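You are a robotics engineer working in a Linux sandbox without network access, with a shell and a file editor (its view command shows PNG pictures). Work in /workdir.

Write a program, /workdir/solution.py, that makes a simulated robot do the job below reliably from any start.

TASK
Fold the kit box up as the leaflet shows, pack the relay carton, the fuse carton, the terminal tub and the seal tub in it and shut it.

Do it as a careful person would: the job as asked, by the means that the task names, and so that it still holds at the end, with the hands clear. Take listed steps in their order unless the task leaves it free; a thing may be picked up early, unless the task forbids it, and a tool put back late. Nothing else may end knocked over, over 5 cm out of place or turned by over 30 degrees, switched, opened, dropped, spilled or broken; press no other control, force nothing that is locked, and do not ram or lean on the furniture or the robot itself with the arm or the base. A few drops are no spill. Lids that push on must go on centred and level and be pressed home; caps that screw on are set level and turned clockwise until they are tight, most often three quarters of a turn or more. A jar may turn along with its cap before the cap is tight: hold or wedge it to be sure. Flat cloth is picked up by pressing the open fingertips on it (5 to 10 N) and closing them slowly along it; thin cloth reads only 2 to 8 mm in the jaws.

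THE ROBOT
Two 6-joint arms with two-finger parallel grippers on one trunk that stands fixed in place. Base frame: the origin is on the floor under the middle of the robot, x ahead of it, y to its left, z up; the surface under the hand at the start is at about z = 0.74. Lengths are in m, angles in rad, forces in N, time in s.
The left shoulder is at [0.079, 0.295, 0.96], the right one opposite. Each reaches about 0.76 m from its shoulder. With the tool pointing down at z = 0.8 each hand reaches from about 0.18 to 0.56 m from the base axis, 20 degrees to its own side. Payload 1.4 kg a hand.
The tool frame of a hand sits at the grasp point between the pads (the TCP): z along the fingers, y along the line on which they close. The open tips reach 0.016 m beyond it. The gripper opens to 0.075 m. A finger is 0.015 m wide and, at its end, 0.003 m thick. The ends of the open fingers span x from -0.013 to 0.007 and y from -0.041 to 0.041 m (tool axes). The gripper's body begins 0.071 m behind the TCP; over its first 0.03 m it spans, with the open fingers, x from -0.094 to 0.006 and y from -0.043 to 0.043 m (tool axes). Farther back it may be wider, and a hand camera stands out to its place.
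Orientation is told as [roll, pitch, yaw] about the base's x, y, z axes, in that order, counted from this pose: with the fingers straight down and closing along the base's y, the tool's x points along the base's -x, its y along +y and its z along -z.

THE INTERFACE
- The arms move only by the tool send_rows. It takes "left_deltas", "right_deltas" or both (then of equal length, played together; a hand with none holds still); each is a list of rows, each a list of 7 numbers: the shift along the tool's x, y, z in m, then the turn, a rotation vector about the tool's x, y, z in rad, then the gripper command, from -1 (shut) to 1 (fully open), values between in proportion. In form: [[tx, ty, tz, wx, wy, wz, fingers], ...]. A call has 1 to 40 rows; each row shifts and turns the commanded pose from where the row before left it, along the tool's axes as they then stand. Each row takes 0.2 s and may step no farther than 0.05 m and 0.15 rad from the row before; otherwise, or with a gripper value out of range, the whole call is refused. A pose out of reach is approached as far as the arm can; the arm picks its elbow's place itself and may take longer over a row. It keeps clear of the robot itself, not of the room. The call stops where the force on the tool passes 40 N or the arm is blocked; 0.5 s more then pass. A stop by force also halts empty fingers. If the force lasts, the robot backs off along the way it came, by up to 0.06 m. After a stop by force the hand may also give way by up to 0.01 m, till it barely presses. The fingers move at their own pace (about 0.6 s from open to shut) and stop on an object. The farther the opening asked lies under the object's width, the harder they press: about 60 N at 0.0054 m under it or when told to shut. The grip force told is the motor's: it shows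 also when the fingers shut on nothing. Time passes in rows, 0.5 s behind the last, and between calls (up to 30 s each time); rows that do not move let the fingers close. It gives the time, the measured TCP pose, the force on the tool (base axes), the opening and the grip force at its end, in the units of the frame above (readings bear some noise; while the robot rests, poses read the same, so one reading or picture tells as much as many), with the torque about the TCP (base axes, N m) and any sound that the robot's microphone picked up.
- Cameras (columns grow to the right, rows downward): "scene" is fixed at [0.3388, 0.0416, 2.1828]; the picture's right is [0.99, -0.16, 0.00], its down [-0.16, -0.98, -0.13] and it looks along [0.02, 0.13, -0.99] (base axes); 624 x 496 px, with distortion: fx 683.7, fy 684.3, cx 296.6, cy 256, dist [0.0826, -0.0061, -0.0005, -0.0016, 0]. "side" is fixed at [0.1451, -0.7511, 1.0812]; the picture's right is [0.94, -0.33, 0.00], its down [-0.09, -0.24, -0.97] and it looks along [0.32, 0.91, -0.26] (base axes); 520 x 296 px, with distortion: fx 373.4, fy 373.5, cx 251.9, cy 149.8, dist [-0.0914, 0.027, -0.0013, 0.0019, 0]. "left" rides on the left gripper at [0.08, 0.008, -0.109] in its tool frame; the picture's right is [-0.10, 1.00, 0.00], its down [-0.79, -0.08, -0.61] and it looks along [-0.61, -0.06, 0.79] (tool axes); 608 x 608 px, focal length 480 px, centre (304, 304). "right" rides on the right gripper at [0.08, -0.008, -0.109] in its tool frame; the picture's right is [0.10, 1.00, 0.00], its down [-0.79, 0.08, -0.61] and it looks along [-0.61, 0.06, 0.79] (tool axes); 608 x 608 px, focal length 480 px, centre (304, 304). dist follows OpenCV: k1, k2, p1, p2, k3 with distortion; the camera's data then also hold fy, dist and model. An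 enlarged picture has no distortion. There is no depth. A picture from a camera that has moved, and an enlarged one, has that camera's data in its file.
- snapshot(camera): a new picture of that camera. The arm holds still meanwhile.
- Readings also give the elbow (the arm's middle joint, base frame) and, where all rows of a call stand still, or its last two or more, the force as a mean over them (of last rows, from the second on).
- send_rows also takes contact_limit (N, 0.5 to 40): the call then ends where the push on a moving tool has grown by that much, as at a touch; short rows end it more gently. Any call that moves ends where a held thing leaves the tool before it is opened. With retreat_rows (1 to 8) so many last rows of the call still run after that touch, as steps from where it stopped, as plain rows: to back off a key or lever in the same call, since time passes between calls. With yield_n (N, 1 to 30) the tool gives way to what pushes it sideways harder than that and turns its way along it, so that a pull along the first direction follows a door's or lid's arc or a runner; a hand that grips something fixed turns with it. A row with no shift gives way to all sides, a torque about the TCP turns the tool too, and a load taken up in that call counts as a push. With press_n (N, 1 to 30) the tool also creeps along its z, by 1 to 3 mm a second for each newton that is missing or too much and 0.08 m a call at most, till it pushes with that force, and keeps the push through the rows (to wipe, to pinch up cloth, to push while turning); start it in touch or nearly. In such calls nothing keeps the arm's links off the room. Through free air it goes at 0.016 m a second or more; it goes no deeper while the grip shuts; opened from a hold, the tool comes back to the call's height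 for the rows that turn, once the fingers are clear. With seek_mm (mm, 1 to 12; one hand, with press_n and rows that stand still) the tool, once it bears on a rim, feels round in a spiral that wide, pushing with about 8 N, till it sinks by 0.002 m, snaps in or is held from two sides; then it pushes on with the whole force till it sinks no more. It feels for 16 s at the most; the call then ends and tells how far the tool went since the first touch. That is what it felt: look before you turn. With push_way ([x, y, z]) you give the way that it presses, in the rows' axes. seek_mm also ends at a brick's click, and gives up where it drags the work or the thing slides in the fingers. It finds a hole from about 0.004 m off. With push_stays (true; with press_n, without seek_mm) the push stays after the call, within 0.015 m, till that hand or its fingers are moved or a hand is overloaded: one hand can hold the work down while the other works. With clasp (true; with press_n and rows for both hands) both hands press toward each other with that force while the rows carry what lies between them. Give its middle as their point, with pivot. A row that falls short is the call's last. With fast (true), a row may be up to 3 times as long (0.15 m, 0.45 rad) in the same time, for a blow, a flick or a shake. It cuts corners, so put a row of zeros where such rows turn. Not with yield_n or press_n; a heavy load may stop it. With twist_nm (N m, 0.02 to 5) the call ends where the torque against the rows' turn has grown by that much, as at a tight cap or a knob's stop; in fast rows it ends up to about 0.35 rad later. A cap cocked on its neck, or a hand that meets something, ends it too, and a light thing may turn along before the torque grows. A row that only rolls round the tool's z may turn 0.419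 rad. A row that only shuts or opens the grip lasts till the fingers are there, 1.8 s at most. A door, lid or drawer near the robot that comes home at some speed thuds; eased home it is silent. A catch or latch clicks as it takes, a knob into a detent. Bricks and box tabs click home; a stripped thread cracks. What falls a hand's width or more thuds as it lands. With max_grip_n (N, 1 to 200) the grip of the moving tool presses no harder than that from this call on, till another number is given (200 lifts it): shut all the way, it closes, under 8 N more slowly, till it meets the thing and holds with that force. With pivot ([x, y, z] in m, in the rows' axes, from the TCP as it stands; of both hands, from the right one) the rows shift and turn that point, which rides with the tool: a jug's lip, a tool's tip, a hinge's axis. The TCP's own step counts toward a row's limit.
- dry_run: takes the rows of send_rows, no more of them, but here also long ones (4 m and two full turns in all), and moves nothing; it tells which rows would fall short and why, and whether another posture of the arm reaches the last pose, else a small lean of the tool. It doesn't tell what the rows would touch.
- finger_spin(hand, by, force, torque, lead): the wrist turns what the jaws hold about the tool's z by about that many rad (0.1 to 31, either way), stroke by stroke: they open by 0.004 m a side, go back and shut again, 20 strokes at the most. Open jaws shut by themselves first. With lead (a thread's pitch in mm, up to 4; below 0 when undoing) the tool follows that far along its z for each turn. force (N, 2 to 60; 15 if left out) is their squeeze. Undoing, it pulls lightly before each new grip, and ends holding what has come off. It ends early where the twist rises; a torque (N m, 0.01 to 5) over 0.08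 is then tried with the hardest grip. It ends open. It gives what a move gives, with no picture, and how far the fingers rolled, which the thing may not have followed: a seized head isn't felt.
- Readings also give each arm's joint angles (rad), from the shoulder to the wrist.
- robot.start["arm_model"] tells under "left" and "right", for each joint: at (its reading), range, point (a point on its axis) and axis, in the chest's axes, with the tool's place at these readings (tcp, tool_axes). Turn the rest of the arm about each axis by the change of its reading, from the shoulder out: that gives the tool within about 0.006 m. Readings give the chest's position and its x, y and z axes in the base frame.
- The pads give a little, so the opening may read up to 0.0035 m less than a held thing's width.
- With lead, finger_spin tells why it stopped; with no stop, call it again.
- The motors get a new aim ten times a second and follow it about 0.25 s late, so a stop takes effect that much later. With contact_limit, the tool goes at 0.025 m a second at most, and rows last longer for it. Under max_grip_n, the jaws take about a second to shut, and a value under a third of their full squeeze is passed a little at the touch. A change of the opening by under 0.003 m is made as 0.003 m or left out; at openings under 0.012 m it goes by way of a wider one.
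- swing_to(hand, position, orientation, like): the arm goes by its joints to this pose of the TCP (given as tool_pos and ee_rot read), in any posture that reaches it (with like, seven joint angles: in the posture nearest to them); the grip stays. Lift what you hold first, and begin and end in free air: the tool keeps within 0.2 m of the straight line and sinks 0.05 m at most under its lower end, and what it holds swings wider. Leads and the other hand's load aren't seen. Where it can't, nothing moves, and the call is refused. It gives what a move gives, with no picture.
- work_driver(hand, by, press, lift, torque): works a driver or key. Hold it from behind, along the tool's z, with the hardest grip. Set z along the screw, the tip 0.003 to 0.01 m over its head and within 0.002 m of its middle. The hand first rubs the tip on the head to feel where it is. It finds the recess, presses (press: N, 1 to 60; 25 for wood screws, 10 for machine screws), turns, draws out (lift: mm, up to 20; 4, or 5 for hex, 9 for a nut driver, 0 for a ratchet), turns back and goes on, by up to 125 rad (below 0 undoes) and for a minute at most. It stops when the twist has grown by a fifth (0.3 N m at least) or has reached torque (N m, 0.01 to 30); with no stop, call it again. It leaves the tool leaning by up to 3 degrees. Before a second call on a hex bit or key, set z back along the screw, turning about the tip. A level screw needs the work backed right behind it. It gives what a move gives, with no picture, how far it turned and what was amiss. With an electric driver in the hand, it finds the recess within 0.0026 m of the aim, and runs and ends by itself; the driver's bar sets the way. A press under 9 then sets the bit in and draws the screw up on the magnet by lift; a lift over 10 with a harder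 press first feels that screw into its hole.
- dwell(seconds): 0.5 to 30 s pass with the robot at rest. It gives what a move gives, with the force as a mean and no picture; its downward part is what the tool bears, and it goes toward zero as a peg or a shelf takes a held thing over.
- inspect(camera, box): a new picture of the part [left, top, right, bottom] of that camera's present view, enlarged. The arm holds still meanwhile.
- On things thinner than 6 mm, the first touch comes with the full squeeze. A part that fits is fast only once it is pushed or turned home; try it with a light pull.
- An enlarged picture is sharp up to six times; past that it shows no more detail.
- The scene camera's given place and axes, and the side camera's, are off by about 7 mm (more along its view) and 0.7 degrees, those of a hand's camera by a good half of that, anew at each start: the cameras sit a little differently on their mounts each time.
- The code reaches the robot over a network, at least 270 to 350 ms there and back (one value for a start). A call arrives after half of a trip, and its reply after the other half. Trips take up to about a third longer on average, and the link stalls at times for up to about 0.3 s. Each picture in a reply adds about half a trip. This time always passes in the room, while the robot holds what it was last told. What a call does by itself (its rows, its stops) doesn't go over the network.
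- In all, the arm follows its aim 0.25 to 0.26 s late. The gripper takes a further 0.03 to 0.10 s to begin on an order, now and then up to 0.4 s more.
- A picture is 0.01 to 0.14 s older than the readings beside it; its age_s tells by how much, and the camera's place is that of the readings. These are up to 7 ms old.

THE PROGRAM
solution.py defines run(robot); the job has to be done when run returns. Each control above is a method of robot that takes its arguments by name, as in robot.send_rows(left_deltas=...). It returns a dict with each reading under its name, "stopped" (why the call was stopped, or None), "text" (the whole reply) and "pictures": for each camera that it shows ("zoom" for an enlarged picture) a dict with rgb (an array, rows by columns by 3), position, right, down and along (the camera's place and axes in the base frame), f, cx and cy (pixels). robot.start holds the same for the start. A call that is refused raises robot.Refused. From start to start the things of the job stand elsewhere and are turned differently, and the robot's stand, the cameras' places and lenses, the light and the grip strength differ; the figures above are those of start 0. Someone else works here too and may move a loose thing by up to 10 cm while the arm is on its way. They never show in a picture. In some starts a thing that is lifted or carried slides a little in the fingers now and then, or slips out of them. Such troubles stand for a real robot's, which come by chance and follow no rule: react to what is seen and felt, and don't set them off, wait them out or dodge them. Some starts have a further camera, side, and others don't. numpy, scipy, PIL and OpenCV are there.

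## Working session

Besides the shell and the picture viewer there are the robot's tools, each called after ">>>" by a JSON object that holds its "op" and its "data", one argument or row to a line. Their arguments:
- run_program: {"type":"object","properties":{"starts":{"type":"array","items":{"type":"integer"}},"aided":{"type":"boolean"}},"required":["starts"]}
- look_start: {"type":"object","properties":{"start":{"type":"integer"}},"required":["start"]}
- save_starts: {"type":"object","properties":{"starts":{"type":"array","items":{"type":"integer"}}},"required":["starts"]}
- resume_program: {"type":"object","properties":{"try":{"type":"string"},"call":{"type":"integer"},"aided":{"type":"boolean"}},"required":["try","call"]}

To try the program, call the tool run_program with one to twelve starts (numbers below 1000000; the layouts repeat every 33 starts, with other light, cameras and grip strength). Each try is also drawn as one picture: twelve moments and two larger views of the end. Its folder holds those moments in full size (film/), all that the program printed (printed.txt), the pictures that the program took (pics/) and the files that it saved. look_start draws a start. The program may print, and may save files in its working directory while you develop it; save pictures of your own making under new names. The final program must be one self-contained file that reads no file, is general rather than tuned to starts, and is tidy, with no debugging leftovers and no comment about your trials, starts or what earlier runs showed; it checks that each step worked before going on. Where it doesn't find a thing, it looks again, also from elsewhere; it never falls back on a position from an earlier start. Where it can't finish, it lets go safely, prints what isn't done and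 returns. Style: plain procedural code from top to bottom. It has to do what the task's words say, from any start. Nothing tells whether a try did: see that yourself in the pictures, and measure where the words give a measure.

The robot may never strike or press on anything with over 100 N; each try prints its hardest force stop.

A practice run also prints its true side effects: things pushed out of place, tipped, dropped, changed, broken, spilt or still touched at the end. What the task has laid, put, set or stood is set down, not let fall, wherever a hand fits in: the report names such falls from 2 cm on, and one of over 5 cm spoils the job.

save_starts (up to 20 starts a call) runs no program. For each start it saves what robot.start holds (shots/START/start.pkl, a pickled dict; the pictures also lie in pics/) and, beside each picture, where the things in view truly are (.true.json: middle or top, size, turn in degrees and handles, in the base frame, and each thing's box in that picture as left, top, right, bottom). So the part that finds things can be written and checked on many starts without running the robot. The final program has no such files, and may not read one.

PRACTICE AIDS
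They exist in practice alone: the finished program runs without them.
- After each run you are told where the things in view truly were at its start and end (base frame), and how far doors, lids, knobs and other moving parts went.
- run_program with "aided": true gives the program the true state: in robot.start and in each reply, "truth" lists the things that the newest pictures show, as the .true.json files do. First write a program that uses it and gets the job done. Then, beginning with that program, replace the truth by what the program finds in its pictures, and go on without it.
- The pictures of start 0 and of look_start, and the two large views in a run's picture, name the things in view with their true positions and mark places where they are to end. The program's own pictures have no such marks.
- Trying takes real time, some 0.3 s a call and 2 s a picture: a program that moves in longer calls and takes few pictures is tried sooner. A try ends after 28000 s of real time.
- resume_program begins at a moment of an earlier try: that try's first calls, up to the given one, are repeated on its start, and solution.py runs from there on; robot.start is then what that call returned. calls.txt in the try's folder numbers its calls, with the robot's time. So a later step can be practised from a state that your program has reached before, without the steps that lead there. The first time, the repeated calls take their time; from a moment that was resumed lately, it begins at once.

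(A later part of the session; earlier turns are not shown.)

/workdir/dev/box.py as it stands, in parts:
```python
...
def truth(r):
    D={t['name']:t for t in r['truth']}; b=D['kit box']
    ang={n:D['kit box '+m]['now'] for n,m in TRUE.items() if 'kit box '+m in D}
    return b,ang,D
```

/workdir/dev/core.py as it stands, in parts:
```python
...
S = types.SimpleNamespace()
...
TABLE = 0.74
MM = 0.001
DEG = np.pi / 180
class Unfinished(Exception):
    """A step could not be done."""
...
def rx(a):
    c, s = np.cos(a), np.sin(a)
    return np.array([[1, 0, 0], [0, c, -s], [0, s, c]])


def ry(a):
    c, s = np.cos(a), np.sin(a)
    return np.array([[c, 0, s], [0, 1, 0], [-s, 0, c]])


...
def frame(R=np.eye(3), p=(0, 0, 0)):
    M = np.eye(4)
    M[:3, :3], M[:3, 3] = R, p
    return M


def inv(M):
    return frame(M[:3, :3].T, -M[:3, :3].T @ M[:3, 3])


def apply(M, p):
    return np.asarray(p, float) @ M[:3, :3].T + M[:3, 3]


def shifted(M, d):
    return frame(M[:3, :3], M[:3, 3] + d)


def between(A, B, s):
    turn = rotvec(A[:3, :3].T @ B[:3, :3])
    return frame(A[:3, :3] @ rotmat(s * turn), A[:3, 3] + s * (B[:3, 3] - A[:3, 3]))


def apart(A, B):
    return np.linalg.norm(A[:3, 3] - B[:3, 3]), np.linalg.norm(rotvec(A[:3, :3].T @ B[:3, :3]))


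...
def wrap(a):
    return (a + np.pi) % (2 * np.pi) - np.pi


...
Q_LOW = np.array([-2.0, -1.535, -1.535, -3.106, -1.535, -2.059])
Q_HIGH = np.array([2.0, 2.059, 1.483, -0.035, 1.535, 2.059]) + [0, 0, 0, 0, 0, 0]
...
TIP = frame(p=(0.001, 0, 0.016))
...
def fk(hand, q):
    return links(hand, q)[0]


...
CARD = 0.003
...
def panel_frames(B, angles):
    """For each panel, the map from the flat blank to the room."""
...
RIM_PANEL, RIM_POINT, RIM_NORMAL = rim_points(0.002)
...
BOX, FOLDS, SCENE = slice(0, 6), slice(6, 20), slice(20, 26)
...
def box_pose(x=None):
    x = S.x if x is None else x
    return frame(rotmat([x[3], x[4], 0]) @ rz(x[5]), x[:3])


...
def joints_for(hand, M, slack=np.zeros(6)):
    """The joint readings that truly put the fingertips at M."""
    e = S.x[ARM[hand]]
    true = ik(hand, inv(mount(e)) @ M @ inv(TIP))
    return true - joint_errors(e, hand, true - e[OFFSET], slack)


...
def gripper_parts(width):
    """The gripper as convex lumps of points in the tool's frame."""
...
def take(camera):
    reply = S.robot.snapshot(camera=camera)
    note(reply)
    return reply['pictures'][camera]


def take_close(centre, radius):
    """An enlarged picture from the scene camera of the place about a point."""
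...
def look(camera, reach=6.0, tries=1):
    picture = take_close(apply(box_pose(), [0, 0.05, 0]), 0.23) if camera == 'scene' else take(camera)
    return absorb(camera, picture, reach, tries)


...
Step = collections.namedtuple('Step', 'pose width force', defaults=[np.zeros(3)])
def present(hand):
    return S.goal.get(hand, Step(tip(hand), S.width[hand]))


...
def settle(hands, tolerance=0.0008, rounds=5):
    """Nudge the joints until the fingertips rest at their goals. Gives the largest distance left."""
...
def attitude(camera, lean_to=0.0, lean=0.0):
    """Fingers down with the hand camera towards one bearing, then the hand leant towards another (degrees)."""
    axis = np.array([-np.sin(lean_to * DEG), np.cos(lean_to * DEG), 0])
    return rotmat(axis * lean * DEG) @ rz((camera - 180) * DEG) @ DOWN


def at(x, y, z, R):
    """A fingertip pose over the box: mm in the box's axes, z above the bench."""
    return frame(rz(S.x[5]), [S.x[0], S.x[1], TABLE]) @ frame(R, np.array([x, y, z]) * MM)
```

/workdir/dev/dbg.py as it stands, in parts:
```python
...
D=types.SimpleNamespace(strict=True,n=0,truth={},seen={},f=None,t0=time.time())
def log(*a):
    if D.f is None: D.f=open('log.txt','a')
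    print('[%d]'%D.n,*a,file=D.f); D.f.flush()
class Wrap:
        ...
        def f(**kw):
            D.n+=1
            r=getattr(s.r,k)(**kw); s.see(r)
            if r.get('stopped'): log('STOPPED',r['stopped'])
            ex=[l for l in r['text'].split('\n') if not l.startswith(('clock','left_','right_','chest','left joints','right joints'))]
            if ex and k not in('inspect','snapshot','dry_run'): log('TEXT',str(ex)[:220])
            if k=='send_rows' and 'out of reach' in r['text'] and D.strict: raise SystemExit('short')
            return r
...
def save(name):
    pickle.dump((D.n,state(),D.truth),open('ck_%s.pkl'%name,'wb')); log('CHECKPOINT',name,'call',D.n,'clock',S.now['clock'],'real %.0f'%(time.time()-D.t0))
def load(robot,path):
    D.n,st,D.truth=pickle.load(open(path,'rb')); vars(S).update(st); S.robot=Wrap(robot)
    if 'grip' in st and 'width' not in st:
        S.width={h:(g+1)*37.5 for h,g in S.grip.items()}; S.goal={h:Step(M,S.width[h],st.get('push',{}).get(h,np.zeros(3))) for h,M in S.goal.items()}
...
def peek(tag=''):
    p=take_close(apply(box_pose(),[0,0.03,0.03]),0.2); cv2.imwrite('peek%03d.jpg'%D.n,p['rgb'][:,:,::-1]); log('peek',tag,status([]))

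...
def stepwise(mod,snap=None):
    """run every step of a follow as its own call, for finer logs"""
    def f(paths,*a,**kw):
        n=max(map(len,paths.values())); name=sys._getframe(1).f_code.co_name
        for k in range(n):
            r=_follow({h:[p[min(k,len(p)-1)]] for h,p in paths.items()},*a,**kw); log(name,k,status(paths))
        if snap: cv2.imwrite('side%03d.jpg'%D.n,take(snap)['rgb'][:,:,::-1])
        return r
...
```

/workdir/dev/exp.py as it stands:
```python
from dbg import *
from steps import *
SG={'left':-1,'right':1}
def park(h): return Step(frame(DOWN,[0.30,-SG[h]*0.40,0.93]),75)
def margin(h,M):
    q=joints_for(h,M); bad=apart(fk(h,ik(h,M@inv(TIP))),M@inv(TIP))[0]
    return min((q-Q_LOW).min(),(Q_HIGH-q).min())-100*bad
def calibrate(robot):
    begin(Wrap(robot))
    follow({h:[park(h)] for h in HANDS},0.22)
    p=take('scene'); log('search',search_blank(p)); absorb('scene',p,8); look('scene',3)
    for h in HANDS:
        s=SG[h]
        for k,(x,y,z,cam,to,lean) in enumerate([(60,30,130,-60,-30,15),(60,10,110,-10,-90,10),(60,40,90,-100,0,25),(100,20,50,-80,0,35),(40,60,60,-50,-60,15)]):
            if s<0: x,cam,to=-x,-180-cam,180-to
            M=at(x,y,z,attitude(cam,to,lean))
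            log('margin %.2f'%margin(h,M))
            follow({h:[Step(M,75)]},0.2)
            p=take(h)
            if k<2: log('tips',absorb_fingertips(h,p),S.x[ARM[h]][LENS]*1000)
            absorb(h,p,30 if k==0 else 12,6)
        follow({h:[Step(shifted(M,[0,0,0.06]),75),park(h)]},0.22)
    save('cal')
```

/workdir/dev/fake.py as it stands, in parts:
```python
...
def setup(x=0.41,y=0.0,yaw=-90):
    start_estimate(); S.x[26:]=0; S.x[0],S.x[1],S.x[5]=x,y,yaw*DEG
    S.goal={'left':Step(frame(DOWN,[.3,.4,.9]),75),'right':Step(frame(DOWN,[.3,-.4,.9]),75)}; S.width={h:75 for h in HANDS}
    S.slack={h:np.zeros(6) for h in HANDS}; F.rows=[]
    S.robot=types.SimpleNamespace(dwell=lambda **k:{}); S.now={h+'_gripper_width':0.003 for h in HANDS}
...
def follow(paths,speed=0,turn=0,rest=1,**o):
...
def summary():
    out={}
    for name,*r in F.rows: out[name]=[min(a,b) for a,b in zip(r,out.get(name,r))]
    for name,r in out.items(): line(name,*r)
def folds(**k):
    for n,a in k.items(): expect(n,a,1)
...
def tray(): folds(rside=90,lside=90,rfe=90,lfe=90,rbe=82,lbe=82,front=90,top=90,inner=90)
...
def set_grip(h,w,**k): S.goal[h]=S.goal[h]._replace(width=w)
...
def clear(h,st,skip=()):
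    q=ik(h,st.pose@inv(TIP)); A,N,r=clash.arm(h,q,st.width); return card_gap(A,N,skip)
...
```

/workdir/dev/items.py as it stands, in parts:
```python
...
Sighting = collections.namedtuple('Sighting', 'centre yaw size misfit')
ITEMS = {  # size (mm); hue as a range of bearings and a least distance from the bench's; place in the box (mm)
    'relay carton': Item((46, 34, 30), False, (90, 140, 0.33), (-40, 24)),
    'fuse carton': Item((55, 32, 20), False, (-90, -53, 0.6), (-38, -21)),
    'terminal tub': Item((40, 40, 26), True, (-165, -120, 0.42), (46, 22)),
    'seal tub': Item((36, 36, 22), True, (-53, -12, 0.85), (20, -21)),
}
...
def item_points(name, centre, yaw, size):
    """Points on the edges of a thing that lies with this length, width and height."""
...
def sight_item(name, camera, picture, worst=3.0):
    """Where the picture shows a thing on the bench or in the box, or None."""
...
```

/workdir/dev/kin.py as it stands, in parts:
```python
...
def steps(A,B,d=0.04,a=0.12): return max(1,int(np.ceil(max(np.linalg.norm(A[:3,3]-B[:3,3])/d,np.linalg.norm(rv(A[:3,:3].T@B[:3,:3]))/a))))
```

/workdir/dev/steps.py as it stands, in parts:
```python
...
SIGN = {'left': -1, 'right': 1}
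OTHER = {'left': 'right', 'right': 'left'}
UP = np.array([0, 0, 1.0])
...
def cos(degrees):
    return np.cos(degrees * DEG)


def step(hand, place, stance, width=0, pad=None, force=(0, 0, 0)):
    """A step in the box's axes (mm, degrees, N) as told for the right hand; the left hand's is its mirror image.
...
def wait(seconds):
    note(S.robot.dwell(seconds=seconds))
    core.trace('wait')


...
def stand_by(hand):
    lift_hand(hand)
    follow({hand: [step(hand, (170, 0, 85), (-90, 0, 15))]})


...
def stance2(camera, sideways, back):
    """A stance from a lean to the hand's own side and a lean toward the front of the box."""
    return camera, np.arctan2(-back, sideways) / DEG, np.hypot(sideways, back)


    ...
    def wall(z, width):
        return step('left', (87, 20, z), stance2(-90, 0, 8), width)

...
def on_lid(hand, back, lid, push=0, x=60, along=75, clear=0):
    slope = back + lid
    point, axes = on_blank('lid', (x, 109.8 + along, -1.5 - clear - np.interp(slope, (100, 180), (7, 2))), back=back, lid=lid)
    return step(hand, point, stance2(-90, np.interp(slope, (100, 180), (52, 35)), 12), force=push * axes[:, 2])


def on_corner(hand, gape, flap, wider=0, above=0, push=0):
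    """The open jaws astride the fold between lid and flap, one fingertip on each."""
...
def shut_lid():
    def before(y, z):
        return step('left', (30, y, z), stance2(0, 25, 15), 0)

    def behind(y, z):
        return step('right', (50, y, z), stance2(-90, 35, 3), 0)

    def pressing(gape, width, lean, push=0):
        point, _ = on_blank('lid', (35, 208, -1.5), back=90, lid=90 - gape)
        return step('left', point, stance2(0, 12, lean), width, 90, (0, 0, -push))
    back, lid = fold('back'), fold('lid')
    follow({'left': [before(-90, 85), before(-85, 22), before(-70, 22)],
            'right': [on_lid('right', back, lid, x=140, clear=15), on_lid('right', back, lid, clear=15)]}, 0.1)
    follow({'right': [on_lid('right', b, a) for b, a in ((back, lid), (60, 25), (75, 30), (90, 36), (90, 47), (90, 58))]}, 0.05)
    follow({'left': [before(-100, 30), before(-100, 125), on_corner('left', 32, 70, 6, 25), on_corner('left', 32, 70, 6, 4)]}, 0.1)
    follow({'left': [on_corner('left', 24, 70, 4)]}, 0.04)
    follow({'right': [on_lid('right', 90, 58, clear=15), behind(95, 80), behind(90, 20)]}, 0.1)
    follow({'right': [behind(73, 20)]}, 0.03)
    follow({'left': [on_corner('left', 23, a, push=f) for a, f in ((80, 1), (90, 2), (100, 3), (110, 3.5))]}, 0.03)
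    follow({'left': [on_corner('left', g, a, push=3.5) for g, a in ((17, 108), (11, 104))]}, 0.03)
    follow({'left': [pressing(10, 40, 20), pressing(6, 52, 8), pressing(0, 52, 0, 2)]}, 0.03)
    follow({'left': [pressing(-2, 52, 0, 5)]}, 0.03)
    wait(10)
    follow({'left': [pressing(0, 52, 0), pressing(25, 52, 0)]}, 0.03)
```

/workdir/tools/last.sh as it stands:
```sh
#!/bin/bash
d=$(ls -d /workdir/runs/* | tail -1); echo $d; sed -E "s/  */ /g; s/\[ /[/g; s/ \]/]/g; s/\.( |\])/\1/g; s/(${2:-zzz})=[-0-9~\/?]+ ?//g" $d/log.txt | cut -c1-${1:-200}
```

```bash
cd /workdir && cat >> dev/items.py <<'E'


def find_item(name):
    """Look for a thing from above: where it was last seen, then all over the bench."""
    places = [((0.43, y, TABLE), 0.3) for y in np.sign(ITEMS[name].spot[0]) * np.array([-0.3, 0, 0.3])]
    for centre, radius in [(S.items[name].centre, 0.15)] * (name in S.items) + places:
        found = sight_item(name, 'scene', take_close(centre, radius))
        if found:
            S.items[name] = found
            return found
    return None


def hand_points(hand, M, width):
    """Points spread over the gripper with its fingertips at M."""
    shares = np.array([0, 0.25, 0.5])[:, None, None, None]
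    lumps = [(part[None] + shares * (part[:, None] - part[None])).reshape(-1, 3) for part in gripper_parts(width * MM)]
    return apply(M @ inv(TIP), np.vstack(lumps))


def obstacles(but):
    """Points on the box and on the other things."""
    F = panel_frames(box_pose(), S.x[FOLDS])[RIM_PANEL]
    points = [np.einsum('nij,nj->ni', F[:, :3, :3], RIM_POINT) + F[:, :3, 3]]
    points = [points[0][points[0][:, 2] > TABLE + 0.008], S.stand]
    return cKDTree(np.vstack(points + [item_points(n, *s[:3]) for n, s in S.items.items() if n != but]))


def joint_room(hand, M):
    """How far (rad) the arm is from its nearest limit with the fingertips at M."""
    q = joints_for(hand, M)
    return min((q - Q_LOW).min(), (Q_HIGH - q).min(), q[2] + 1.05)


Grasp = collections.namedtuple('Grasp', 'hand turn tilt roll')


def on_item(grasp, centre, yaw, width, height=0.0):
    """The jaws about a thing that lies here; the hand is turned from its length, then leant along and across the pads."""
    R = attitude(yaw / DEG + grasp.turn) @ ry(-grasp.tilt * DEG) @ rx(grasp.roll * DEG)
    return Step(frame(R, np.r_[centre[:2], TABLE + 0.02 + height] + 0.016 * R[:, 2] - 0.016 * UP * (1 - cos(grasp.tilt))), width)


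def awkwardness(grasp, centre, yaw, width, near):
    """A cost for the arm's limits and for what the hand would come close to."""
    low, high = (on_item(grasp, centre, yaw, width, h).pose for h in (0, 0.06))
    room = min(joint_room(grasp.hand, low), joint_room(grasp.hand, high))
    if room < 0.1:
        return np.inf
    points = hand_points(grasp.hand, low, width)
    gap = min(near.query(points, distance_upper_bound=0.02)[0].min(), points[:, 0].min() - 0.17, 0.02)
    return 200 * max(0.35 - room, 0) + 0.2 * ((0.02 - gap) / MM) ** 2


def choose_grasp(name, hands, most_tilt):
    centre, yaw, size, _ = S.items[name]
    near, best = obstacles(name), (np.inf, None)
    turns = range(0, 360, 30) if size[0] == size[1] else (0, 180)
    options = [(abs(tilt) + 3 * abs(roll) + 15 * hands.index(hand), Grasp(hand, turn, tilt, roll))
               for hand in hands for turn in turns for tilt in range(-8, most_tilt + 1, 8) for roll in (0, -8, 8)]
    for cost, grasp in sorted(options):
        if cost < best[0]:
            best = min(best, (cost + awkwardness(grasp, centre, yaw, size[1] + 24, near), grasp), key=lambda b: b[0])
    return best[1]


def holding(hand, size):
    return abs(S.now[hand + '_gripper_width'] / MM - size[1]) < 6


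def pick(name, grasp):
    """Take a thing up gently. Gives whether the hand has it."""
    hand = grasp.hand
    centre, yaw, size, _ = S.items[name]
    follow({hand: [on_item(grasp, centre, yaw, 75, 0.055)]})
    found = sight_item(name, hand, take(hand))
    core.report(name, found)
    if not found or np.linalg.norm(found.centre - centre) > 0.025 or found.size != size:
        return False
    centre, yaw = found.centre, yaw + wrap(2 * (found.yaw - yaw)) / 2 * (size[0] != size[1])
    S.items[name] = found._replace(yaw=yaw)
    follow({hand: [on_item(grasp, centre, yaw, size[1] + 24, h) for h in (0.04, 0)]}, 0.06)
    settle([hand], 0.002, 2)
    set_grip(hand, 0, max_grip_n=8)
    wait(0.5)
    follow({hand: [on_item(grasp, centre, yaw, 0, 0.055)]}, 0.06)
    return holding(hand, size)


def put(name, grasp, centre, yaw, floor):
    """Set the held thing down and draw the hand up from it."""
    hand, size = grasp.hand, S.items[name].size
    follow({hand: [on_item(grasp, centre, yaw, 0, floor + h) for h in (0.012, 0)]}, 0.04, rest=2)
    wide = S.now[hand + '_gripper_width'] / MM + 9
    set_grip(hand, wide, max_grip_n=200)
    follow({hand: [on_item(grasp, centre, yaw, wide, 0.07)]}, 0.06)
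    S.items[name] = Sighting(np.r_[centre[:2], TABLE + floor + size[2] * MM / 2], yaw, size, 0)


def pack(name):
    find_item(name)
    core.report(name, S.items[name])
    hand = 'left' if ITEMS[name].spot[0] < 0 else 'right'
    grasp = choose_grasp(name, [hand], 24)
    core.trace(str(grasp))
    if not pick(name, grasp):
        raise Unfinished(name)
    grasp = grasp._replace(roll=0)
    yaw = S.x[5] + ((180 if hand == 'left' else 0) - grasp.turn) * DEG
    beside, spot = (at(*p, 0, np.eye(3))[:3, 3] for p in ((SIGN[hand] * 140, 0), ITEMS[name].spot))
    follow({hand: [on_item(grasp, p, yaw, 0, 0.055) for p in (beside, spot)]}, 0.12)
    look(hand)
    put(name, grasp, spot, yaw, CARD)
    follow({hand: [on_item(grasp, beside, yaw, 75, 0.08)]})
E
cat >> dev/dbg.py <<'E'
def report(name,f):
    t=D.truth.get(name)
    log('ITEM',name,None if f is None else '%s y%.0f %s m%.1f'%(f.centre*1000,f.yaw/DEG,f.size,f.misfit),'true',t and (t['centre'],t['yaw'],t['tilt']))
core.report=report
E
cat >> dev/fake.py <<'E'
core.report=lambda *a:None
E
cat > /tmp/t.py <<'E'
import sys; sys.path.insert(0,'/workdir/dev')
from fake import *
setup(0.39,0,-90); F.verbose=False
import items; from items import *
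tray(); folds(back=43,lid=18,rwing=92,lwing=92,flap=70); stand_by('left'); stand_by('right')
S.stand=np.array([[.75,.3,.8]]); S.items={n:Sighting(np.array(c),y*DEG,ITEMS[n].size,0) for n,c,y in zip(ITEMS,[(.569,.239,.755),(.562,.323,.75),(.363,-.221,.753),(.435,-.215,.751)],[-139,-135,0,0])}
items.find_item=lambda n:0; items.take=lambda h:0; items.sight_item=lambda n,*a:S.items[n]; items.holding=lambda *a:True; core.trace=print
g=Grasp('left',0,20,0); print(on_item(g,np.array([.4,0]),0,0).pose*1000)
import time
for n in ITEMS:
    t=time.time(); pack(n); summary(); F.rows=[]; print(time.time()-t)
E
python3 /tmp/t.py | grep -v wait
```

```text
[[  940.     0.  -342.   395.]
 [    0. -1000.    -0.    -0.]
 [ -342.     0.  -940.   744.]
 [    0.     0.     0.  1000.]]
Grasp(hand='left', turn=0, tilt=16, roll=0)
lift_hand      j 0.47 l4@0 gap 484 body/finger@0 x 80 fore z 244 body 
stand_by       j 0.54 l4@0 gap 300 body/body@0 x 324 finger z 155 body 
pick           j 0.42 l3@0 gap 287 cam/body@0 x 427 finger z 83 body 
pack           j 0.77 l4@0 gap 112 body/body@1 x 331 finger z 138 body card 16 finger/lside@1
put            j 0.73 l4@0 gap 109 nose/body@1 x 371 body z 86 body card 27 body/lwing@1
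3.5929770469665527
Grasp(hand='left', turn=0, tilt=16, roll=0)
pick           j 0.55 l3@0 gap 248 finger/body@0 x 384 finger z 83 body 
pack           j 0.80 l4@0 gap 110 body/body@1 x 326 body z 138 body card 17 finger/lside@1
put            j 0.83 l4@0 gap 104 nose/body@1 x 326 body z 86 body card 24 finger/inner@1
2.75868821144104
Grasp(hand='right', turn=180, tilt=0, roll=0)
pick           j 0.74 r4@0 gap 216 finger/finger@0 x 262 cam z 88 body 
pack           j 0.51 r4@1 gap -13 nose/nose@1 x 333 finger z 143 body card 13 finger/rside@1
put            j 0.46 r4@0 gap -26 finger/nose@1 x 369 body z 91 body 
1.2997758388519287
Grasp(hand='right', turn=90, tilt=0, roll=0)
pick           j -0.85 r6@0 gap 118 finger/finger@0 x 299 finger z 88 body 
pack           j -0.81 r6@0 gap -32 nose/nose@1 x 296 body z 143 body card 15 finger/rside@1
put            j 0.51 r4@0 gap -46 body/nose@0 x 326 body z 91 body card 25 finger/inner@1
1.6576788425445557
```

```bash
cd /workdir && python3 - <<'E'
p='/workdir/dev/items.py'; s=open(p).read()
s=s.replace('''Grasp = collections''','''def travel(hand, *goals, speed=0.18):
    """Go along straight lines, turning the hand the way round that the wrist allows."""
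    path, before = [], present(hand)
    for goal in goals:
        A, B = joints_for(hand, before.pose), joints_for(hand, goal.pose)
        for s in (1 / 3, 2 / 3) if abs(A - B).max() > 1 else ():
            halfway = frame(fk(hand, A + s * (B - A))[:3, :3], between(before.pose, goal.pose, s)[:3, 3])
            path.append(Step(halfway, before.width + s * (goal.width - before.width)))
        path.append(goal)
        before = goal
    follow({hand: path}, speed, 0.7)


def withdraw(hand):
    """Take a hand back to the robot, out of the way and out of the view from above."""
    goal = frame(attitude(-SIGN[hand] * 110), [0.2, -SIGN[hand] * 0.31, TABLE + 0.18])
    M, width, _ = present(hand)
    if apart(M, goal)[0] > 0.01:
        travel(hand, Step(shifted(M, UP * max(TABLE + 0.1 - M[2, 3], 0)), width), Step(goal, 75))


Grasp = collections''',1)
s=s.replace("follow({hand: [on_item(grasp, centre, yaw, 75, 0.055)]})","travel(hand, on_item(grasp, centre, yaw, 75, 0.06))")
s=s.replace("follow({hand: [on_item(grasp, p, yaw, 0, 0.055) for p in (beside, spot)]}, 0.12)","travel(hand, *[on_item(grasp, p, yaw, 0, 0.055) for p in (beside, spot)], speed=0.12)")
s=s.replace("""    grasp = choose_grasp(name, [hand], 24)""","""    withdraw(OTHER[hand])
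    grasp = choose_grasp(name, [hand], 24)""")
open(p,'w').write(s)
p='/workdir/dev/steps.py'; s=open(p).read()
s=s.replace('''    def before(y, z):
        return step('left', (30, y, z), stance2(0, 25, 15), 0)
''','''    def wall(z, width, y=-63):
        return step('left', (45, y, z), stance2(0, 25, 0), width)
''')
s=s.replace('''    follow({'left': [before(-90, 85), before(-85, 22), before(-70, 22)],
            'right': [on_lid('right', back, lid, x=140, clear=15), on_lid('right', back, lid, clear=15)]}, 0.1)
    follow({'right': [on_lid('right', b, a) for b, a in ((back, lid), (60, 25), (75, 30), (90, 36), (90, 47), (90, 58))]}, 0.05)
    follow({'left': [before(-100, 30), before(-100, 125), on_corner('left', 32, 70, 6, 25), on_corner('left', 32, 70, 6, 4)]}, 0.1)
''','''    follow({'left': [wall(85, 34), wall(60, 34)],
            'right': [on_lid('right', back, lid, x=140, clear=15), on_lid('right', back, lid, clear=15)]}, 0.1)
    follow({'left': [wall(32, 34)]}, 0.06)
    set_grip('left', 0)
    follow({'right': [on_lid('right', b, a) for b, a in ((back, lid), (60, 22), (75, 26), (88, 28))]}, 0.05)
    set_grip('left', 30)
    follow({'left': [wall(56, 30), wall(60, 30, -115)]}, 0.1)
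    follow({'right': [on_lid('right', 90, a) for a in (36, 47, 58)]}, 0.05)
    follow({'left': [wall(125, 40, -115), on_corner('left', 32, 70, 6, 25), on_corner('left', 32, 70, 6, 4)]}, 0.1)
''')
open(p,'w').write(s)
E
cat >> /tmp/t.py <<'E'
stand_by('left'); stand_by('right'); F.ignore={'lid','flap','rwing','lwing','back'};F.verbose=True; shut_lid()
F.ignore=set(); folds(back=88,lid=28); print(clear('left',step('left',(45,-63,32),stance2(0,25,0),30)),clear('left',step('left',(45,-63,56),stance2(0,25,0),30),('top','front','inner')))
E
python3 /tmp/t.py | grep -v wait | tail -36
cat > solution.py <<'E'
import sys; sys.path.insert(0,'/workdir/dev')
from exp import *
from items import *
import steps
def run(robot):
    load(robot,'/workdir/runs/056_start24/ck_open.pkl')
    S.items={}; S.stand=np.array([[.75,.3,.8]])
    withdraw('left'); withdraw('right')
    look('scene',4)
    for n in ITEMS: find_item(n); report(n,S.items.get(n))
    for n in ITEMS: pack(n); peek()
    withdraw('right'); wait(1); peek(); save('packed')
E
```

```text
put            j 0.73 l4@0 gap 228 body/finger@0 x 371 body z 86 body card 27 body/lwing@1
pack           j 0.77 l4@0 gap 253 finger/body@0 x 331 finger z 157 body 
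4.859865188598633
Grasp(hand='left', turn=0, tilt=16, roll=0)
travel         j 0.54 l3@2 gap 211 nose/nose@3 x 326 body z 138 body card 17 finger/lside@3
pick           j 0.55 l3@0 gap 470 fore/nose@0 x 454 cam z 83 body 
put            j 0.83 l4@0 gap 206 nose/nose@0 x 326 body z 86 body card 24 finger/inner@1
pack           j 0.80 l4@0 gap 242 body/body@0 x 331 finger z 157 body 
3.958141326904297
Grasp(hand='right', turn=180, tilt=0, roll=0)
travel         j 0.29 l4@1 gap 196 nose/wrist@3 x -66 fore z 143 body card 13 finger/rside@3
pick           j 0.78 r4@0 gap 398 nose/fore@0 x 262 cam z 88 body 
put            j 0.46 r4@0 gap 194 nose/wrist@0 x 369 body z 91 body 
pack           j 0.53 r4@0 gap 218 nose/wrist@0 x 333 finger z 161 body 
3.2440452575683594
Grasp(hand='right', turn=90, tilt=0, roll=0)
travel         j 0.38 r6@2 gap 155 nose/wrist@3 x 326 body z 143 body card 15 finger/rside@3
pick           j 0.38 r6@0 gap 372 nose/cam@0 x 372 finger z 88 body 
put            j 0.51 r4@0 gap 153 nose/wrist@0 x 326 body z 91 body card 25 finger/inner@1
pack           j 0.56 r4@0 gap 191 nose/nose@0 x 333 finger z 161 body 
1.5348880290985107
shut_lid l+r   j 0.65 r5@0 gap 133 finger/cam@1 x 277 finger z 101 body card 17 finger/front@1
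shut_lid l     j 0.97 l3@0 gap 132 finger/cam@0 x 277 finger z 97 cam card 12 finger/front@0
shut_lid r     j 0.71 r5@0 gap 80 body/finger@3 x 390 cam z 108 body 
shut_lid l     j 0.82 l3@1 gap 85 finger/finger@0 x 227 finger z 121 cam card 9 finger/top@1
shut_lid r     j 0.84 r5@0 gap 89 finger/body@2 x 276 cam z 121 body 
shut_lid l     j 0.60 l4@1 gap 42 finger/body@2 x 233 finger z 147 cam 
shut_lid l     j 0.92 l4@0 gap 39 finger/body@0 x 293 finger z 159 body 
shut_lid r     j 0.76 r3@1 gap 37 body/body@0 x 371 cam z 64 body card 14 finger/rbe@2
shut_lid r     j 0.97 r3@0 gap 76 nose/fore@0 x 354 cam z 64 body card -1 finger/rbe@0
shut_lid l     j 0.98 l3@3 gap 76 CMD finger/cam@3 x 274 finger z 134 body card 26 finger/inner@2
shut_lid l     j 0.82 l3@1 gap 70 CMD finger/cam@1 x 246 body z 99 body card 2 finger/inner@1
shut_lid l     j 0.92 l4@2 gap 59 finger/cam@2 x 259 finger z 118 body card 3 finger/top@0
shut_lid l     j 0.93 l4@0 gap 58 finger/cam@0 x 273 finger z 124 body card 16 finger/front@0
shut_lid l     j 0.77 l4@1 gap 59 finger/cam@0 x 273 finger z 127 body card 16 finger/front@0
(np.float64(-0.0013353548316231132), np.str_('body'), 'flap') (np.float64(-0.0014924509906098491), np.str_('finger'), 'flap')
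```

>>> {"op": "resume_program", "data": {
  "try": "056_start24",
  "call": 222,
  "aided": true
}}

```text
start 24: the program crashed; ended at 637 s after 3 calls; force stops 0; side effects: none; picture: runs/058_start24/film.png
truly, at the start (base frame, m): kit box middle [0.393, 0.037, 0.741], turned -81.0 degrees; relay carton middle [0.569, 0.239, 0.755], turned -139.0 degrees; kit box inside top [0.395, 0.038, 0.743], turned -81.0 degrees; fuse carton middle [0.562, 0.323, 0.75], turned -135.0 degrees; terminal tub middle [0.363, -0.221, 0.753], turned -41.0 degrees; seal tub middle [0.435, -0.215, 0.751], turned 36.0 degrees; kit box right front ear middle [0.321, -0.084, 0.741], turned to -0.0 degrees (shut 90.0, open 0.0); kit box right side middle [0.411, -0.069, 0.741], turned to 0.0 degrees (shut 90.0, open 0.0); kit box front wall middle [0.306, 0.023, 0.741], turned to -0.0 degrees (shut 90.0, open 0.0); kit box wall top middle [0.281, 0.019, 0.741], turned to -0.0 degrees (shut 90.0, open 0.0); kit box inner wall middle [0.257, 0.015, 0.741], turned to -0.0 degrees (shut 90.0, open 0.0); kit box right back ear middle [0.497, -0.055, 0.741], turned to 0.0 degrees (shut 90.0, open 0.0); kit box back wall middle [0.48, 0.052, 0.741], turned to -0.0 degrees (shut 90.0, open 0.0); kit box left front ear middle [0.286, 0.129, 0.741], turned to -0.0 degrees (shut 90.0, open 0.0); kit box left side middle [0.375, 0.144, 0.741], turned to 0.0 degrees (shut 90.0, open 0.0); kit box right lid wing middle [0.581, -0.031, 0.741], turned to 0.0 degrees (shut 90.0, open 0.0)
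truly, at the end (base frame, m): kit box middle [0.392, 0.004, 0.741], turned -89.0 degrees; relay carton middle [0.569, 0.239, 0.755], turned -139.0 degrees; kit box inside top [0.394, 0.004, 0.743], turned -89.0 degrees; fuse carton middle [0.562, 0.323, 0.75], turned -135.0 degrees; terminal tub middle [0.363, -0.221, 0.753], turned -41.0 degrees; seal tub middle [0.435, -0.215, 0.751], turned 36.0 degrees; kit box right front ear middle [0.33, -0.056, 0.764], turned to 89.5 degrees (shut 90.0, open 0.0); kit box left side middle [0.391, 0.09, 0.763], turned to 91.7 degrees (shut 90.0, open 0.0); kit box right side middle [0.394, -0.083, 0.763], turned to 88.7 degrees (shut 90.0, open 0.0); kit box wall top middle [0.329, 0.003, 0.785], turned to 83.3 degrees (shut 90.0, open 0.0); kit box front wall middle [0.326, 0.003, 0.763], turned to 89.4 degrees (shut 90.0, open 0.0); kit box inner wall middle [0.333, 0.004, 0.764], turned to 95.7 degrees (shut 90.0, open 0.0); kit box left lid wing middle [0.505, 0.088, 0.835], turned to 90.6 degrees (shut 90.0, open 0.0); kit box left back ear middle [0.456, 0.067, 0.762], turned to 87.8 degrees (shut 90.0, open 0.0); kit box right lid wing middle [0.508, -0.075, 0.835], turned to 92.0 degrees (shut 90.0, open 0.0); kit box right back ear middle [0.457, -0.057, 0.763], turned to 88.5 degrees (shut 90.0, open 0.0)
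truly, parts that move: kit box right front ear turns from 90 (shut) to 0 (open) degrees: -0 at the start, -0 to 89.5 on the way, 89.5 at the end; kit box right side turns from 90 (shut) to 0 (open) degrees: 0 at the start, 0 to 88.7 on the way, 88.7 at the end; kit box front wall turns from 90 (shut) to 0 (open) degrees: -0 at the start, -0 to 89.4 on the way, 89.4 at the end; kit box wall top turns from 90 (shut) to 0 (open) degrees: -0 at the start, -0 to 83.3 on the way, 83.3 at the end; kit box inner wall turns from 90 (shut) to 0 (open) degrees: -0 at the start, -0 to 95.7 on the way, 95.7 at the end; kit box right back ear turns from 90 (shut) to 0 (open) degrees: 0 at the start, 0 to 88.5 on the way, 88.5 at the end; kit box back wall turns from 90 (shut) to 0 (open) degrees: -0 at the start, -0 to 43.2 on the way, 43.2 at the end; kit box left front ear turns from 90 (shut) to 0 (open) degrees: -0 at the start, -0 to -0 on the way, -0 at the end
Traceback (most recent call last):
  File "solution.py", line 10, in run
    for n in ITEMS: find_item(n); report(n,S.items.get(n))
                    ~~~~~~~~~^^^
  File "/workdir/dev/items.py", line 83, in find_item
    for centre, radius in [(S.items[name].centre, 0.15)] * (name in S.items) + places:
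                            ~~~~~~~^^^^^^
KeyError: 'relay carton'
```

```bash
cd /workdir && tools/last.sh 170 'rside|lside|rfe|lfe|front|top|inner|rbe|lbe|back|lid|rwing|lwing|flap' | grep -v -E "^\[[0-9]+\] (travel|wait)"
```

```text
/workdir/runs/058_start24
[225] look scene False fit 0.40 n 489 0.1s jump box [388.3 3.4] -89.3 (392 4 741 y-89 t0) 
```

```bash
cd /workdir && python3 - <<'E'
p='/workdir/dev/items.py'; s=open(p).read()
s=s.replace("""    for centre, radius in [(S.items[name].centre, 0.15)] * (name in S.items) + places:
""","""    if name in S.items:
        places.insert(0, (S.items[name].centre, 0.15))
    for centre, radius in places:
""")
open(p,'w').write(s)
E
```

```text
(no output)
```

>>> {"op": "resume_program", "data": {
  "try": "056_start24",
  "call": 222,
  "aided": true
}}

```text
start 24: the program ran to its end; ended at 779 s after 77 calls; force stops 0; side effects: none; picture: runs/059_start24/film.png
truly, at the start (base frame, m): kit box middle [0.393, 0.037, 0.741], turned -81.0 degrees; relay carton middle [0.569, 0.239, 0.755], turned -139.0 degrees; kit box inside top [0.395, 0.038, 0.743], turned -81.0 degrees; fuse carton middle [0.562, 0.323, 0.75], turned -135.0 degrees; terminal tub middle [0.363, -0.221, 0.753], turned -41.0 degrees; seal tub middle [0.435, -0.215, 0.751], turned 36.0 degrees; kit box right front ear middle [0.321, -0.084, 0.741], turned to -0.0 degrees (shut 90.0, open 0.0); kit box right side middle [0.411, -0.069, 0.741], turned to 0.0 degrees (shut 90.0, open 0.0); kit box front wall middle [0.306, 0.023, 0.741], turned to -0.0 degrees (shut 90.0, open 0.0); kit box wall top middle [0.281, 0.019, 0.741], turned to -0.0 degrees (shut 90.0, open 0.0); kit box inner wall middle [0.257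, 0.015, 0.741], turned to -0.0 degrees (shut 90.0, open 0.0); kit box right back ear middle [0.497, -0.055, 0.741], turned to 0.0 degrees (shut 90.0, open 0.0); kit box back wall middle [0.48, 0.052, 0.741], turned to -0.0 degrees (shut 90.0, open 0.0); kit box left front ear middle [0.286, 0.129, 0.741], turned to -0.0 degrees (shut 90.0, open 0.0); kit box left side middle [0.375, 0.144, 0.741], turned to 0.0 degrees (shut 90.0, open 0.0); kit box right lid wing middle [0.581, -0.031, 0.741], turned to 0.0 degrees (shut 90.0, open 0.0)
truly, at the end (base frame, m): kit box middle [0.392, 0.004, 0.741], turned -89.0 degrees; relay carton middle [0.417, 0.047, 0.758], turned 91.0 degrees; kit box inside top [0.394, 0.004, 0.743], turned -89.0 degrees; fuse carton middle [0.369, 0.043, 0.753], turned 91.0 degrees; terminal tub middle [0.415, -0.042, 0.756], turned 56.0 degrees; seal tub middle [0.372, -0.015, 0.754], turned -168.0 degrees; kit box right front ear middle [0.33, -0.056, 0.764], turned to 89.5 degrees (shut 90.0, open 0.0); kit box left side middle [0.391, 0.09, 0.763], turned to 91.7 degrees (shut 90.0, open 0.0); kit box right side middle [0.394, -0.083, 0.763], turned to 88.7 degrees (shut 90.0, open 0.0); kit box wall top middle [0.329, 0.003, 0.785], turned to 83.3 degrees (shut 90.0, open 0.0); kit box front wall middle [0.326, 0.003, 0.763], turned to 89.4 degrees (shut 90.0, open 0.0); kit box inner wall middle [0.333, 0.004, 0.764], turned to 95.7 degrees (shut 90.0, open 0.0); kit box left lid wing middle [0.505, 0.088, 0.835], turned to 90.6 degrees (shut 90.0, open 0.0); kit box left back ear middle [0.456, 0.067, 0.762], turned to 87.8 degrees (shut 90.0, open 0.0); kit box right lid wing middle [0.508, -0.075, 0.835], turned to 92.0 degrees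 (shut 90.0, open 0.0); kit box right back ear middle [0.457, -0.057, 0.763], turned to 88.5 degrees (shut 90.0, open 0.0)
truly, parts that move: kit box right front ear turns from 90 (shut) to 0 (open) degrees: -0 at the start, -0 to 89.5 on the way, 89.5 at the end; kit box right side turns from 90 (shut) to 0 (open) degrees: 0 at the start, 0 to 88.7 on the way, 88.7 at the end; kit box front wall turns from 90 (shut) to 0 (open) degrees: -0 at the start, -0 to 89.4 on the way, 89.4 at the end; kit box wall top turns from 90 (shut) to 0 (open) degrees: -0 at the start, -0 to 83.3 on the way, 83.3 at the end; kit box inner wall turns from 90 (shut) to 0 (open) degrees: -0 at the start, -0 to 95.7 on the way, 95.7 at the end; kit box right back ear turns from 90 (shut) to 0 (open) degrees: 0 at the start, 0 to 88.5 on the way, 88.5 at the end; kit box back wall turns from 90 (shut) to 0 (open) degrees: -0 at the start, -0 to 43.2 on the way, 43.2 at the end; kit box left front ear turns from 90 (shut) to 0 (open) degrees: -0 at the start, -0 to -0 on the way, -0 at the end
```

```bash
cd /workdir && tools/last.sh 170 'rside|lside|rfe|lfe|front|top|inner|rbe|lbe|back|lid|rwing|lwing|flap' | grep -v -E "^\[[0-9]+\] (travel|wait)"
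```

```text
/workdir/runs/059_start24
[225] look scene False fit 0.40 n 489 0.1s jump box [388.3 3.4] -89.3 (392 4 741 y-89 t0) 
[226] ITEM relay carton [561.4 235.5 756] y43 (46, 34, 30) m0.9 true ([0.569, 0.239, 0.755], -139.0, 0)
[227] ITEM fuse carton [553.8 319.4 751] y46 (55, 32, 20) m1.3 true ([0.562, 0.323, 0.75], -135.0, 0)
[228] ITEM terminal tub [356.4 -222.1 754] y-5 (40, 40, 26) m0.5 true ([0.363, -0.221, 0.753], -41.0, 0)
[229] ITEM seal tub [428 -215.7 752] y-3 (36, 36, 22) m1.1 true ([0.435, -0.215, 0.751], 36.0, 0)
[230] ITEM relay carton [561.2 235.6 756] y42 (46, 34, 30) m0.9 true ([0.569, 0.239, 0.755], -139.0, 0)
[230] Grasp(hand='left', turn=180, tilt=24, roll=0) | (392 4 741 y-89 t0) t636 real 12
[232] ITEM relay carton [564.6 240.4 756] y41 (46, 34, 30) m0.9 true ([0.569, 0.239, 0.755], -139.0, 0)
[233] pick L[-238.1 181 3] e[1.1 -3 -1] F[1 0 2] w58 | (392 4 741 y-89 t0)
[237] pick L[-240.4 180.5 49.5] e[-1.2 -3.5 -9.5] F[1 0 -3] w33 | (392 4 741 y-89 t0)
[239] look left False fit 0.41 n 295 0.1s jump [0 0 0] box [388.3 3.4] -89.3 (392 4 741 y-89 t0) 
[240] put L[-35.2 21.1 6] e[-1.7 -2.9 -1] F[0 0 2] w33 | (392 4 741 y-89 t0)
[242] put L[-32.6 21 71.2] e[0.9 -3 -2.8] F[-1 -1 -2] w42 | (392 4 741 y-89 t0)
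[243] pack L[-135.7 0.1 84.2] e[-2.2 0.1 0.2] F[2 4 0] w75 | (392 4 741 y-89 t0)
[244] peek | (392 4 741 y-89 t0)
[245] ITEM fuse carton [553.8 319.4 751] y45 (55, 32, 20) m1.1 true ([0.562, 0.323, 0.75], -135.0, 0)
[245] Grasp(hand='left', turn=180, tilt=24, roll=0) | (392 4 741 y-89 t0) t671 real 50
[247] ITEM fuse carton [556.3 324.6 751] y45 (55, 32, 20) m1.1 true ([0.562, 0.323, 0.75], -135.0, 0)
[248] pick L[-322.4 174.8 4.2] e[1.3 -1.6 0.2] F[1 2 3] w56 | (392 4 741 y-89 t0)
[253] pick L[-324.1 173.1 52.4] e[-0.3 -3.3 -6.6] F[0 -4 -1] w31 | (392 4 741 y-89 t0)
[255] look left True fit 0.51 n 458 0.1s jump [-0.9 3.8 -0.8] box [388.2 3.4] -89.3 (392 4 741 y-89 t0) 
[256] put L[-32.2 -25 5.5] e[-0.7 -4.1 -1.5] F[0 1 0] w31 | (392 4 741 y-89 t0)
[258] put L[-29.8 -23.8 70.7] e[1.7 -2.9 -3.3] F[0 0 -2] w40 | (392 4 741 y-89 t0)
[259] pack L[-135.7 0.1 80.9] e[-2.3 0 -3.1] F[1 4 0] w75 | (392 4 741 y-89 t0)
[260] peek | (392 4 741 y-89 t0)
[261] ITEM terminal tub [356.5 -221.8 754] y-6 (40, 40, 26) m0.6 true ([0.363, -0.221, 0.753], -41.0, 0)
[262] Grasp(hand='right', turn=180, tilt=0, roll=0) | (392 4 741 y-89 t0) t708 real 88
[264] ITEM terminal tub [355.1 -224.8 754] y-5 (40, 40, 26) m1.1 true ([0.363, -0.221, 0.753], -41.0, 0)
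[265] pick R[229.8 -35.5 3.1] e[1.9 0.3 -0.9] F[0 1 1] w64 | (392 4 741 y-89 t0)
[270] pick R[228.1 -33.9 56.6] e[0.3 1.9 -2.4] F[0 -1 -3] w39 | (392 4 741 y-89 t0)
[272] look right True fit 0.71 n 512 0.1s jump [-0.6 3 1.1] box [388.5 3.3] -89.3 (392 4 741 y-89 t0) 
[273] put R[47.7 20.5 9.1] e[1.8 -1.2 2.1] F[1 0 4] w39 | (392 4 741 y-89 t0)
[275] put R[47.6 19.6 70.5] e[1.7 -2.1 -3.5] F[0 0 -1] w48 | (392 4 741 y-89 t0)
[276] pack R[144.1 0.5 83.5] e[4.2 0.9 -0.5] F[-3 3 1] w75 | (392 4 741 y-89 t0)
[277] peek | (392 4 741 y-89 t0)
[281] ITEM seal tub [428 -215.7 752] y-3 (36, 36, 22) m1.1 true ([0.435, -0.215, 0.751], 36.0, 0)
[281] Grasp(hand='right', turn=120, tilt=0, roll=0) | (392 4 741 y-89 t0) t737 real 122
[283] ITEM seal tub [428.3 -219 752] y7 (36, 36, 22) m1.2 true ([0.435, -0.215, 0.751], 36.0, 0)
[284] pick R[225.9 36.9 2.2] e[3.2 -0.1 -1.8] F[-1 0 1] w60 | (392 4 741 y-89 t0)
[289] pick R[222.6 37.4 55.3] e[-0.1 0.4 -3.7] F[0 0 -2] w35 | (392 4 741 y-89 t0)
[291] look right False fit 0.36 n 603 0.1s jump [0 0 0] box [388.5 3.3] -89.3 (392 4 741 y-89 t0) 
[292] put R[20.6 -22.2 7.4] e[0.6 -1.2 0.4] F[-1 0 2] w35 | (392 4 741 y-89 t0)
[294] put R[20 -23 71.1] e[-0 -2 -2.9] F[-2 2 -3] w44 | (392 4 741 y-89 t0)
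[295] pack R[141.1 -0.4 82] e[1.1 -0.4 -2] F[-2 4 0] w75 | (392 4 741 y-89 t0)
[296] peek | (392 4 741 y-89 t0)
[299] peek | (392 4 741 y-89 t0)
[299] CHECKPOINT packed call 299 clock 777.8 real 162
```

```bash
cd /workdir && python3 - <<'E'
p='/workdir/dev/steps.py'; s=open(p).read()
s=s.replace('''    def wall(z, width, y=-63):
        return step('left', (45, y, z), stance2(0, 25, 0), width)
''','''    def wall(z, width, y=-63, back=0):
        return step('left', (45, y, z), stance2(0, 12, back), width)
''')
s=s.replace("(75, 26), (88, 28))","(75, 24), (86, 24))")
s=s.replace("[wall(56, 30), wall(60, 30, -115)]","[wall(56, 30, back=15), wall(60, 30, -115, 15)]").replace("wall(125, 40, -115)","wall(125, 40, -115, 10)")
s=s.replace("""            'right': [on_lid('right', back, lid, x=140, clear=15), on_lid('right', back, lid, clear=15)]}, 0.1)
""","""            'right': [on_lid('right', back, lid, x=140, clear=15), on_lid('right', back, lid, clear=15)]}, 0.1)
""")
open(p,'w').write(s)
E
cat > solution.py <<'E'
import sys; sys.path.insert(0,'/workdir/dev')
from exp import *
from items import *
import steps
def run(robot):
    load(robot,'/workdir/runs/059_start24/ck_packed.pkl')
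    travel('left',step('left',(60,-63,90),stance2(0,12,0),34)); travel('right',step('right',(170,0,90),stance2(-90,30,10),0))
    stepwise(steps,'side')
    shut_lid()
    steps.follow=follow
    stand_by('left'); stand_by('right')
    wait(20); peek(); save('shut')
E
python3 /tmp/t.py | grep -v wait | tail -17 | head -9
```

```text
pack           j 0.56 r4@0 gap 191 nose/nose@0 x 333 finger z 161 body 
1.7630937099456787
shut_lid l+r   j 0.65 r5@0 gap 109 finger/cam@1 x 277 finger z 101 body card 18 finger/front@1
shut_lid l     j 0.99 l4@0 gap 108 nose/cam@0 x 277 finger z 113 body card 12 finger/front@0
shut_lid r     j 0.71 r5@0 gap 54 nose/body@3 x 390 cam z 108 body 
shut_lid l     j 0.83 l3@1 gap 92 nose/cam@0 x 205 finger z 123 body card 11 finger/front@0
shut_lid r     j 0.84 r5@0 gap 82 body/cam@2 x 276 cam z 121 body 
shut_lid l     j 0.60 l4@1 gap 42 finger/body@2 x 211 finger z 150 body 
shut_lid l     j 0.92 l4@0 gap 39 finger/body@0 x 293 finger z 159 body 
```

>>> {"op": "resume_program", "data": {
  "try": "059_start24",
  "call": 299,
  "aided": true
}}

```text
start 24: the program ran to its end; ended at 890 s after 57 calls; force stops 0; side effects: none; picture: runs/060_start24/film.png
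truly, at the start (base frame, m): kit box middle [0.393, 0.037, 0.741], turned -81.0 degrees; relay carton middle [0.569, 0.239, 0.755], turned -139.0 degrees; kit box inside top [0.395, 0.038, 0.743], turned -81.0 degrees; fuse carton middle [0.562, 0.323, 0.75], turned -135.0 degrees; terminal tub middle [0.363, -0.221, 0.753], turned -41.0 degrees; seal tub middle [0.435, -0.215, 0.751], turned 36.0 degrees; kit box right front ear middle [0.321, -0.084, 0.741], turned to -0.0 degrees (shut 90.0, open 0.0); kit box right side middle [0.411, -0.069, 0.741], turned to 0.0 degrees (shut 90.0, open 0.0); kit box front wall middle [0.306, 0.023, 0.741], turned to -0.0 degrees (shut 90.0, open 0.0); kit box wall top middle [0.281, 0.019, 0.741], turned to -0.0 degrees (shut 90.0, open 0.0); kit box inner wall middle [0.257, 0.015, 0.741], turned to -0.0 degrees (shut 90.0, open 0.0); kit box right back ear middle [0.497, -0.055, 0.741], turned to 0.0 degrees (shut 90.0, open 0.0); kit box back wall middle [0.48, 0.052, 0.741], turned to -0.0 degrees (shut 90.0, open 0.0); kit box left front ear middle [0.286, 0.129, 0.741], turned to -0.0 degrees (shut 90.0, open 0.0); kit box left side middle [0.375, 0.144, 0.741], turned to 0.0 degrees (shut 90.0, open 0.0); kit box right lid wing middle [0.581, -0.031, 0.741], turned to 0.0 degrees (shut 90.0, open 0.0)
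truly, at the end (base frame, m): kit box middle [0.376, 0.008, 0.741], turned -104.0 degrees; relay carton middle [0.412, 0.044, 0.758], turned 76.0 degrees; kit box inside top [0.378, 0.007, 0.743], turned -104.0 degrees; fuse carton middle [0.365, 0.052, 0.753], turned 75.0 degrees; terminal tub middle [0.388, -0.042, 0.756], turned 41.0 degrees; seal tub middle [0.352, -0.005, 0.754], turned 177.0 degrees; kit box right lid wing middle [0.439, -0.092, 0.84], turned to 91.3 degrees (shut 90.0, open 0.0); kit box left side middle [0.397, 0.091, 0.763], turned to 91.7 degrees (shut 90.0, open 0.0); kit box right side middle [0.355, -0.076, 0.763], turned to 88.7 degrees (shut 90.0, open 0.0); kit box right back ear middle [0.423, -0.068, 0.763], turned to 88.3 degrees (shut 90.0, open 0.0); kit box left lid wing middle [0.479, 0.066, 0.84], turned to 90.5 degrees (shut 90.0, open 0.0); kit box left back ear middle [0.453, 0.052, 0.762], turned to 88.1 degrees (shut 90.0, open 0.0); kit box lid middle [0.474, -0.017, 0.835], turned to 34.6 degrees (shut 90.0, open 0.0); kit box wall top middle [0.315, 0.023, 0.785], turned to 83.1 degrees (shut 90.0, open 0.0); kit box lid flap middle [0.466, -0.015, 0.905], turned to 67.8 degrees (shut 90.0, open 0.0); kit box inner wall middle [0.318, 0.022, 0.764], turned to 95.8 degrees (shut 90.0, open 0.0)
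truly, parts that move: kit box right front ear turns from 90 (shut) to 0 (open) degrees: -0 at the start, -0 to 89.8 on the way, 89.5 at the end; kit box right side turns from 90 (shut) to 0 (open) degrees: 0 at the start, 0 to 88.7 on the way, 88.7 at the end; kit box front wall turns from 90 (shut) to 0 (open) degrees: -0 at the start, -0 to 89.8 on the way, 89.4 at the end; kit box wall top turns from 90 (shut) to 0 (open) degrees: -0 at the start, -0 to 83.8 on the way, 83.1 at the end; kit box inner wall turns from 90 (shut) to 0 (open) degrees: -0 at the start, -0 to 96.8 on the way, 95.8 at the end; kit box right back ear turns from 90 (shut) to 0 (open) degrees: 0 at the start, 0 to 90.1 on the way, 88.3 at the end; kit box back wall turns from 90 (shut) to 0 (open) degrees: -0 at the start, -0 to 90.6 on the way, 55.1 at the end; kit box left front ear turns from 90 (shut) to 0 (open) degrees: -0 at the start, -0 to -0 on the way, -0 at the end
```

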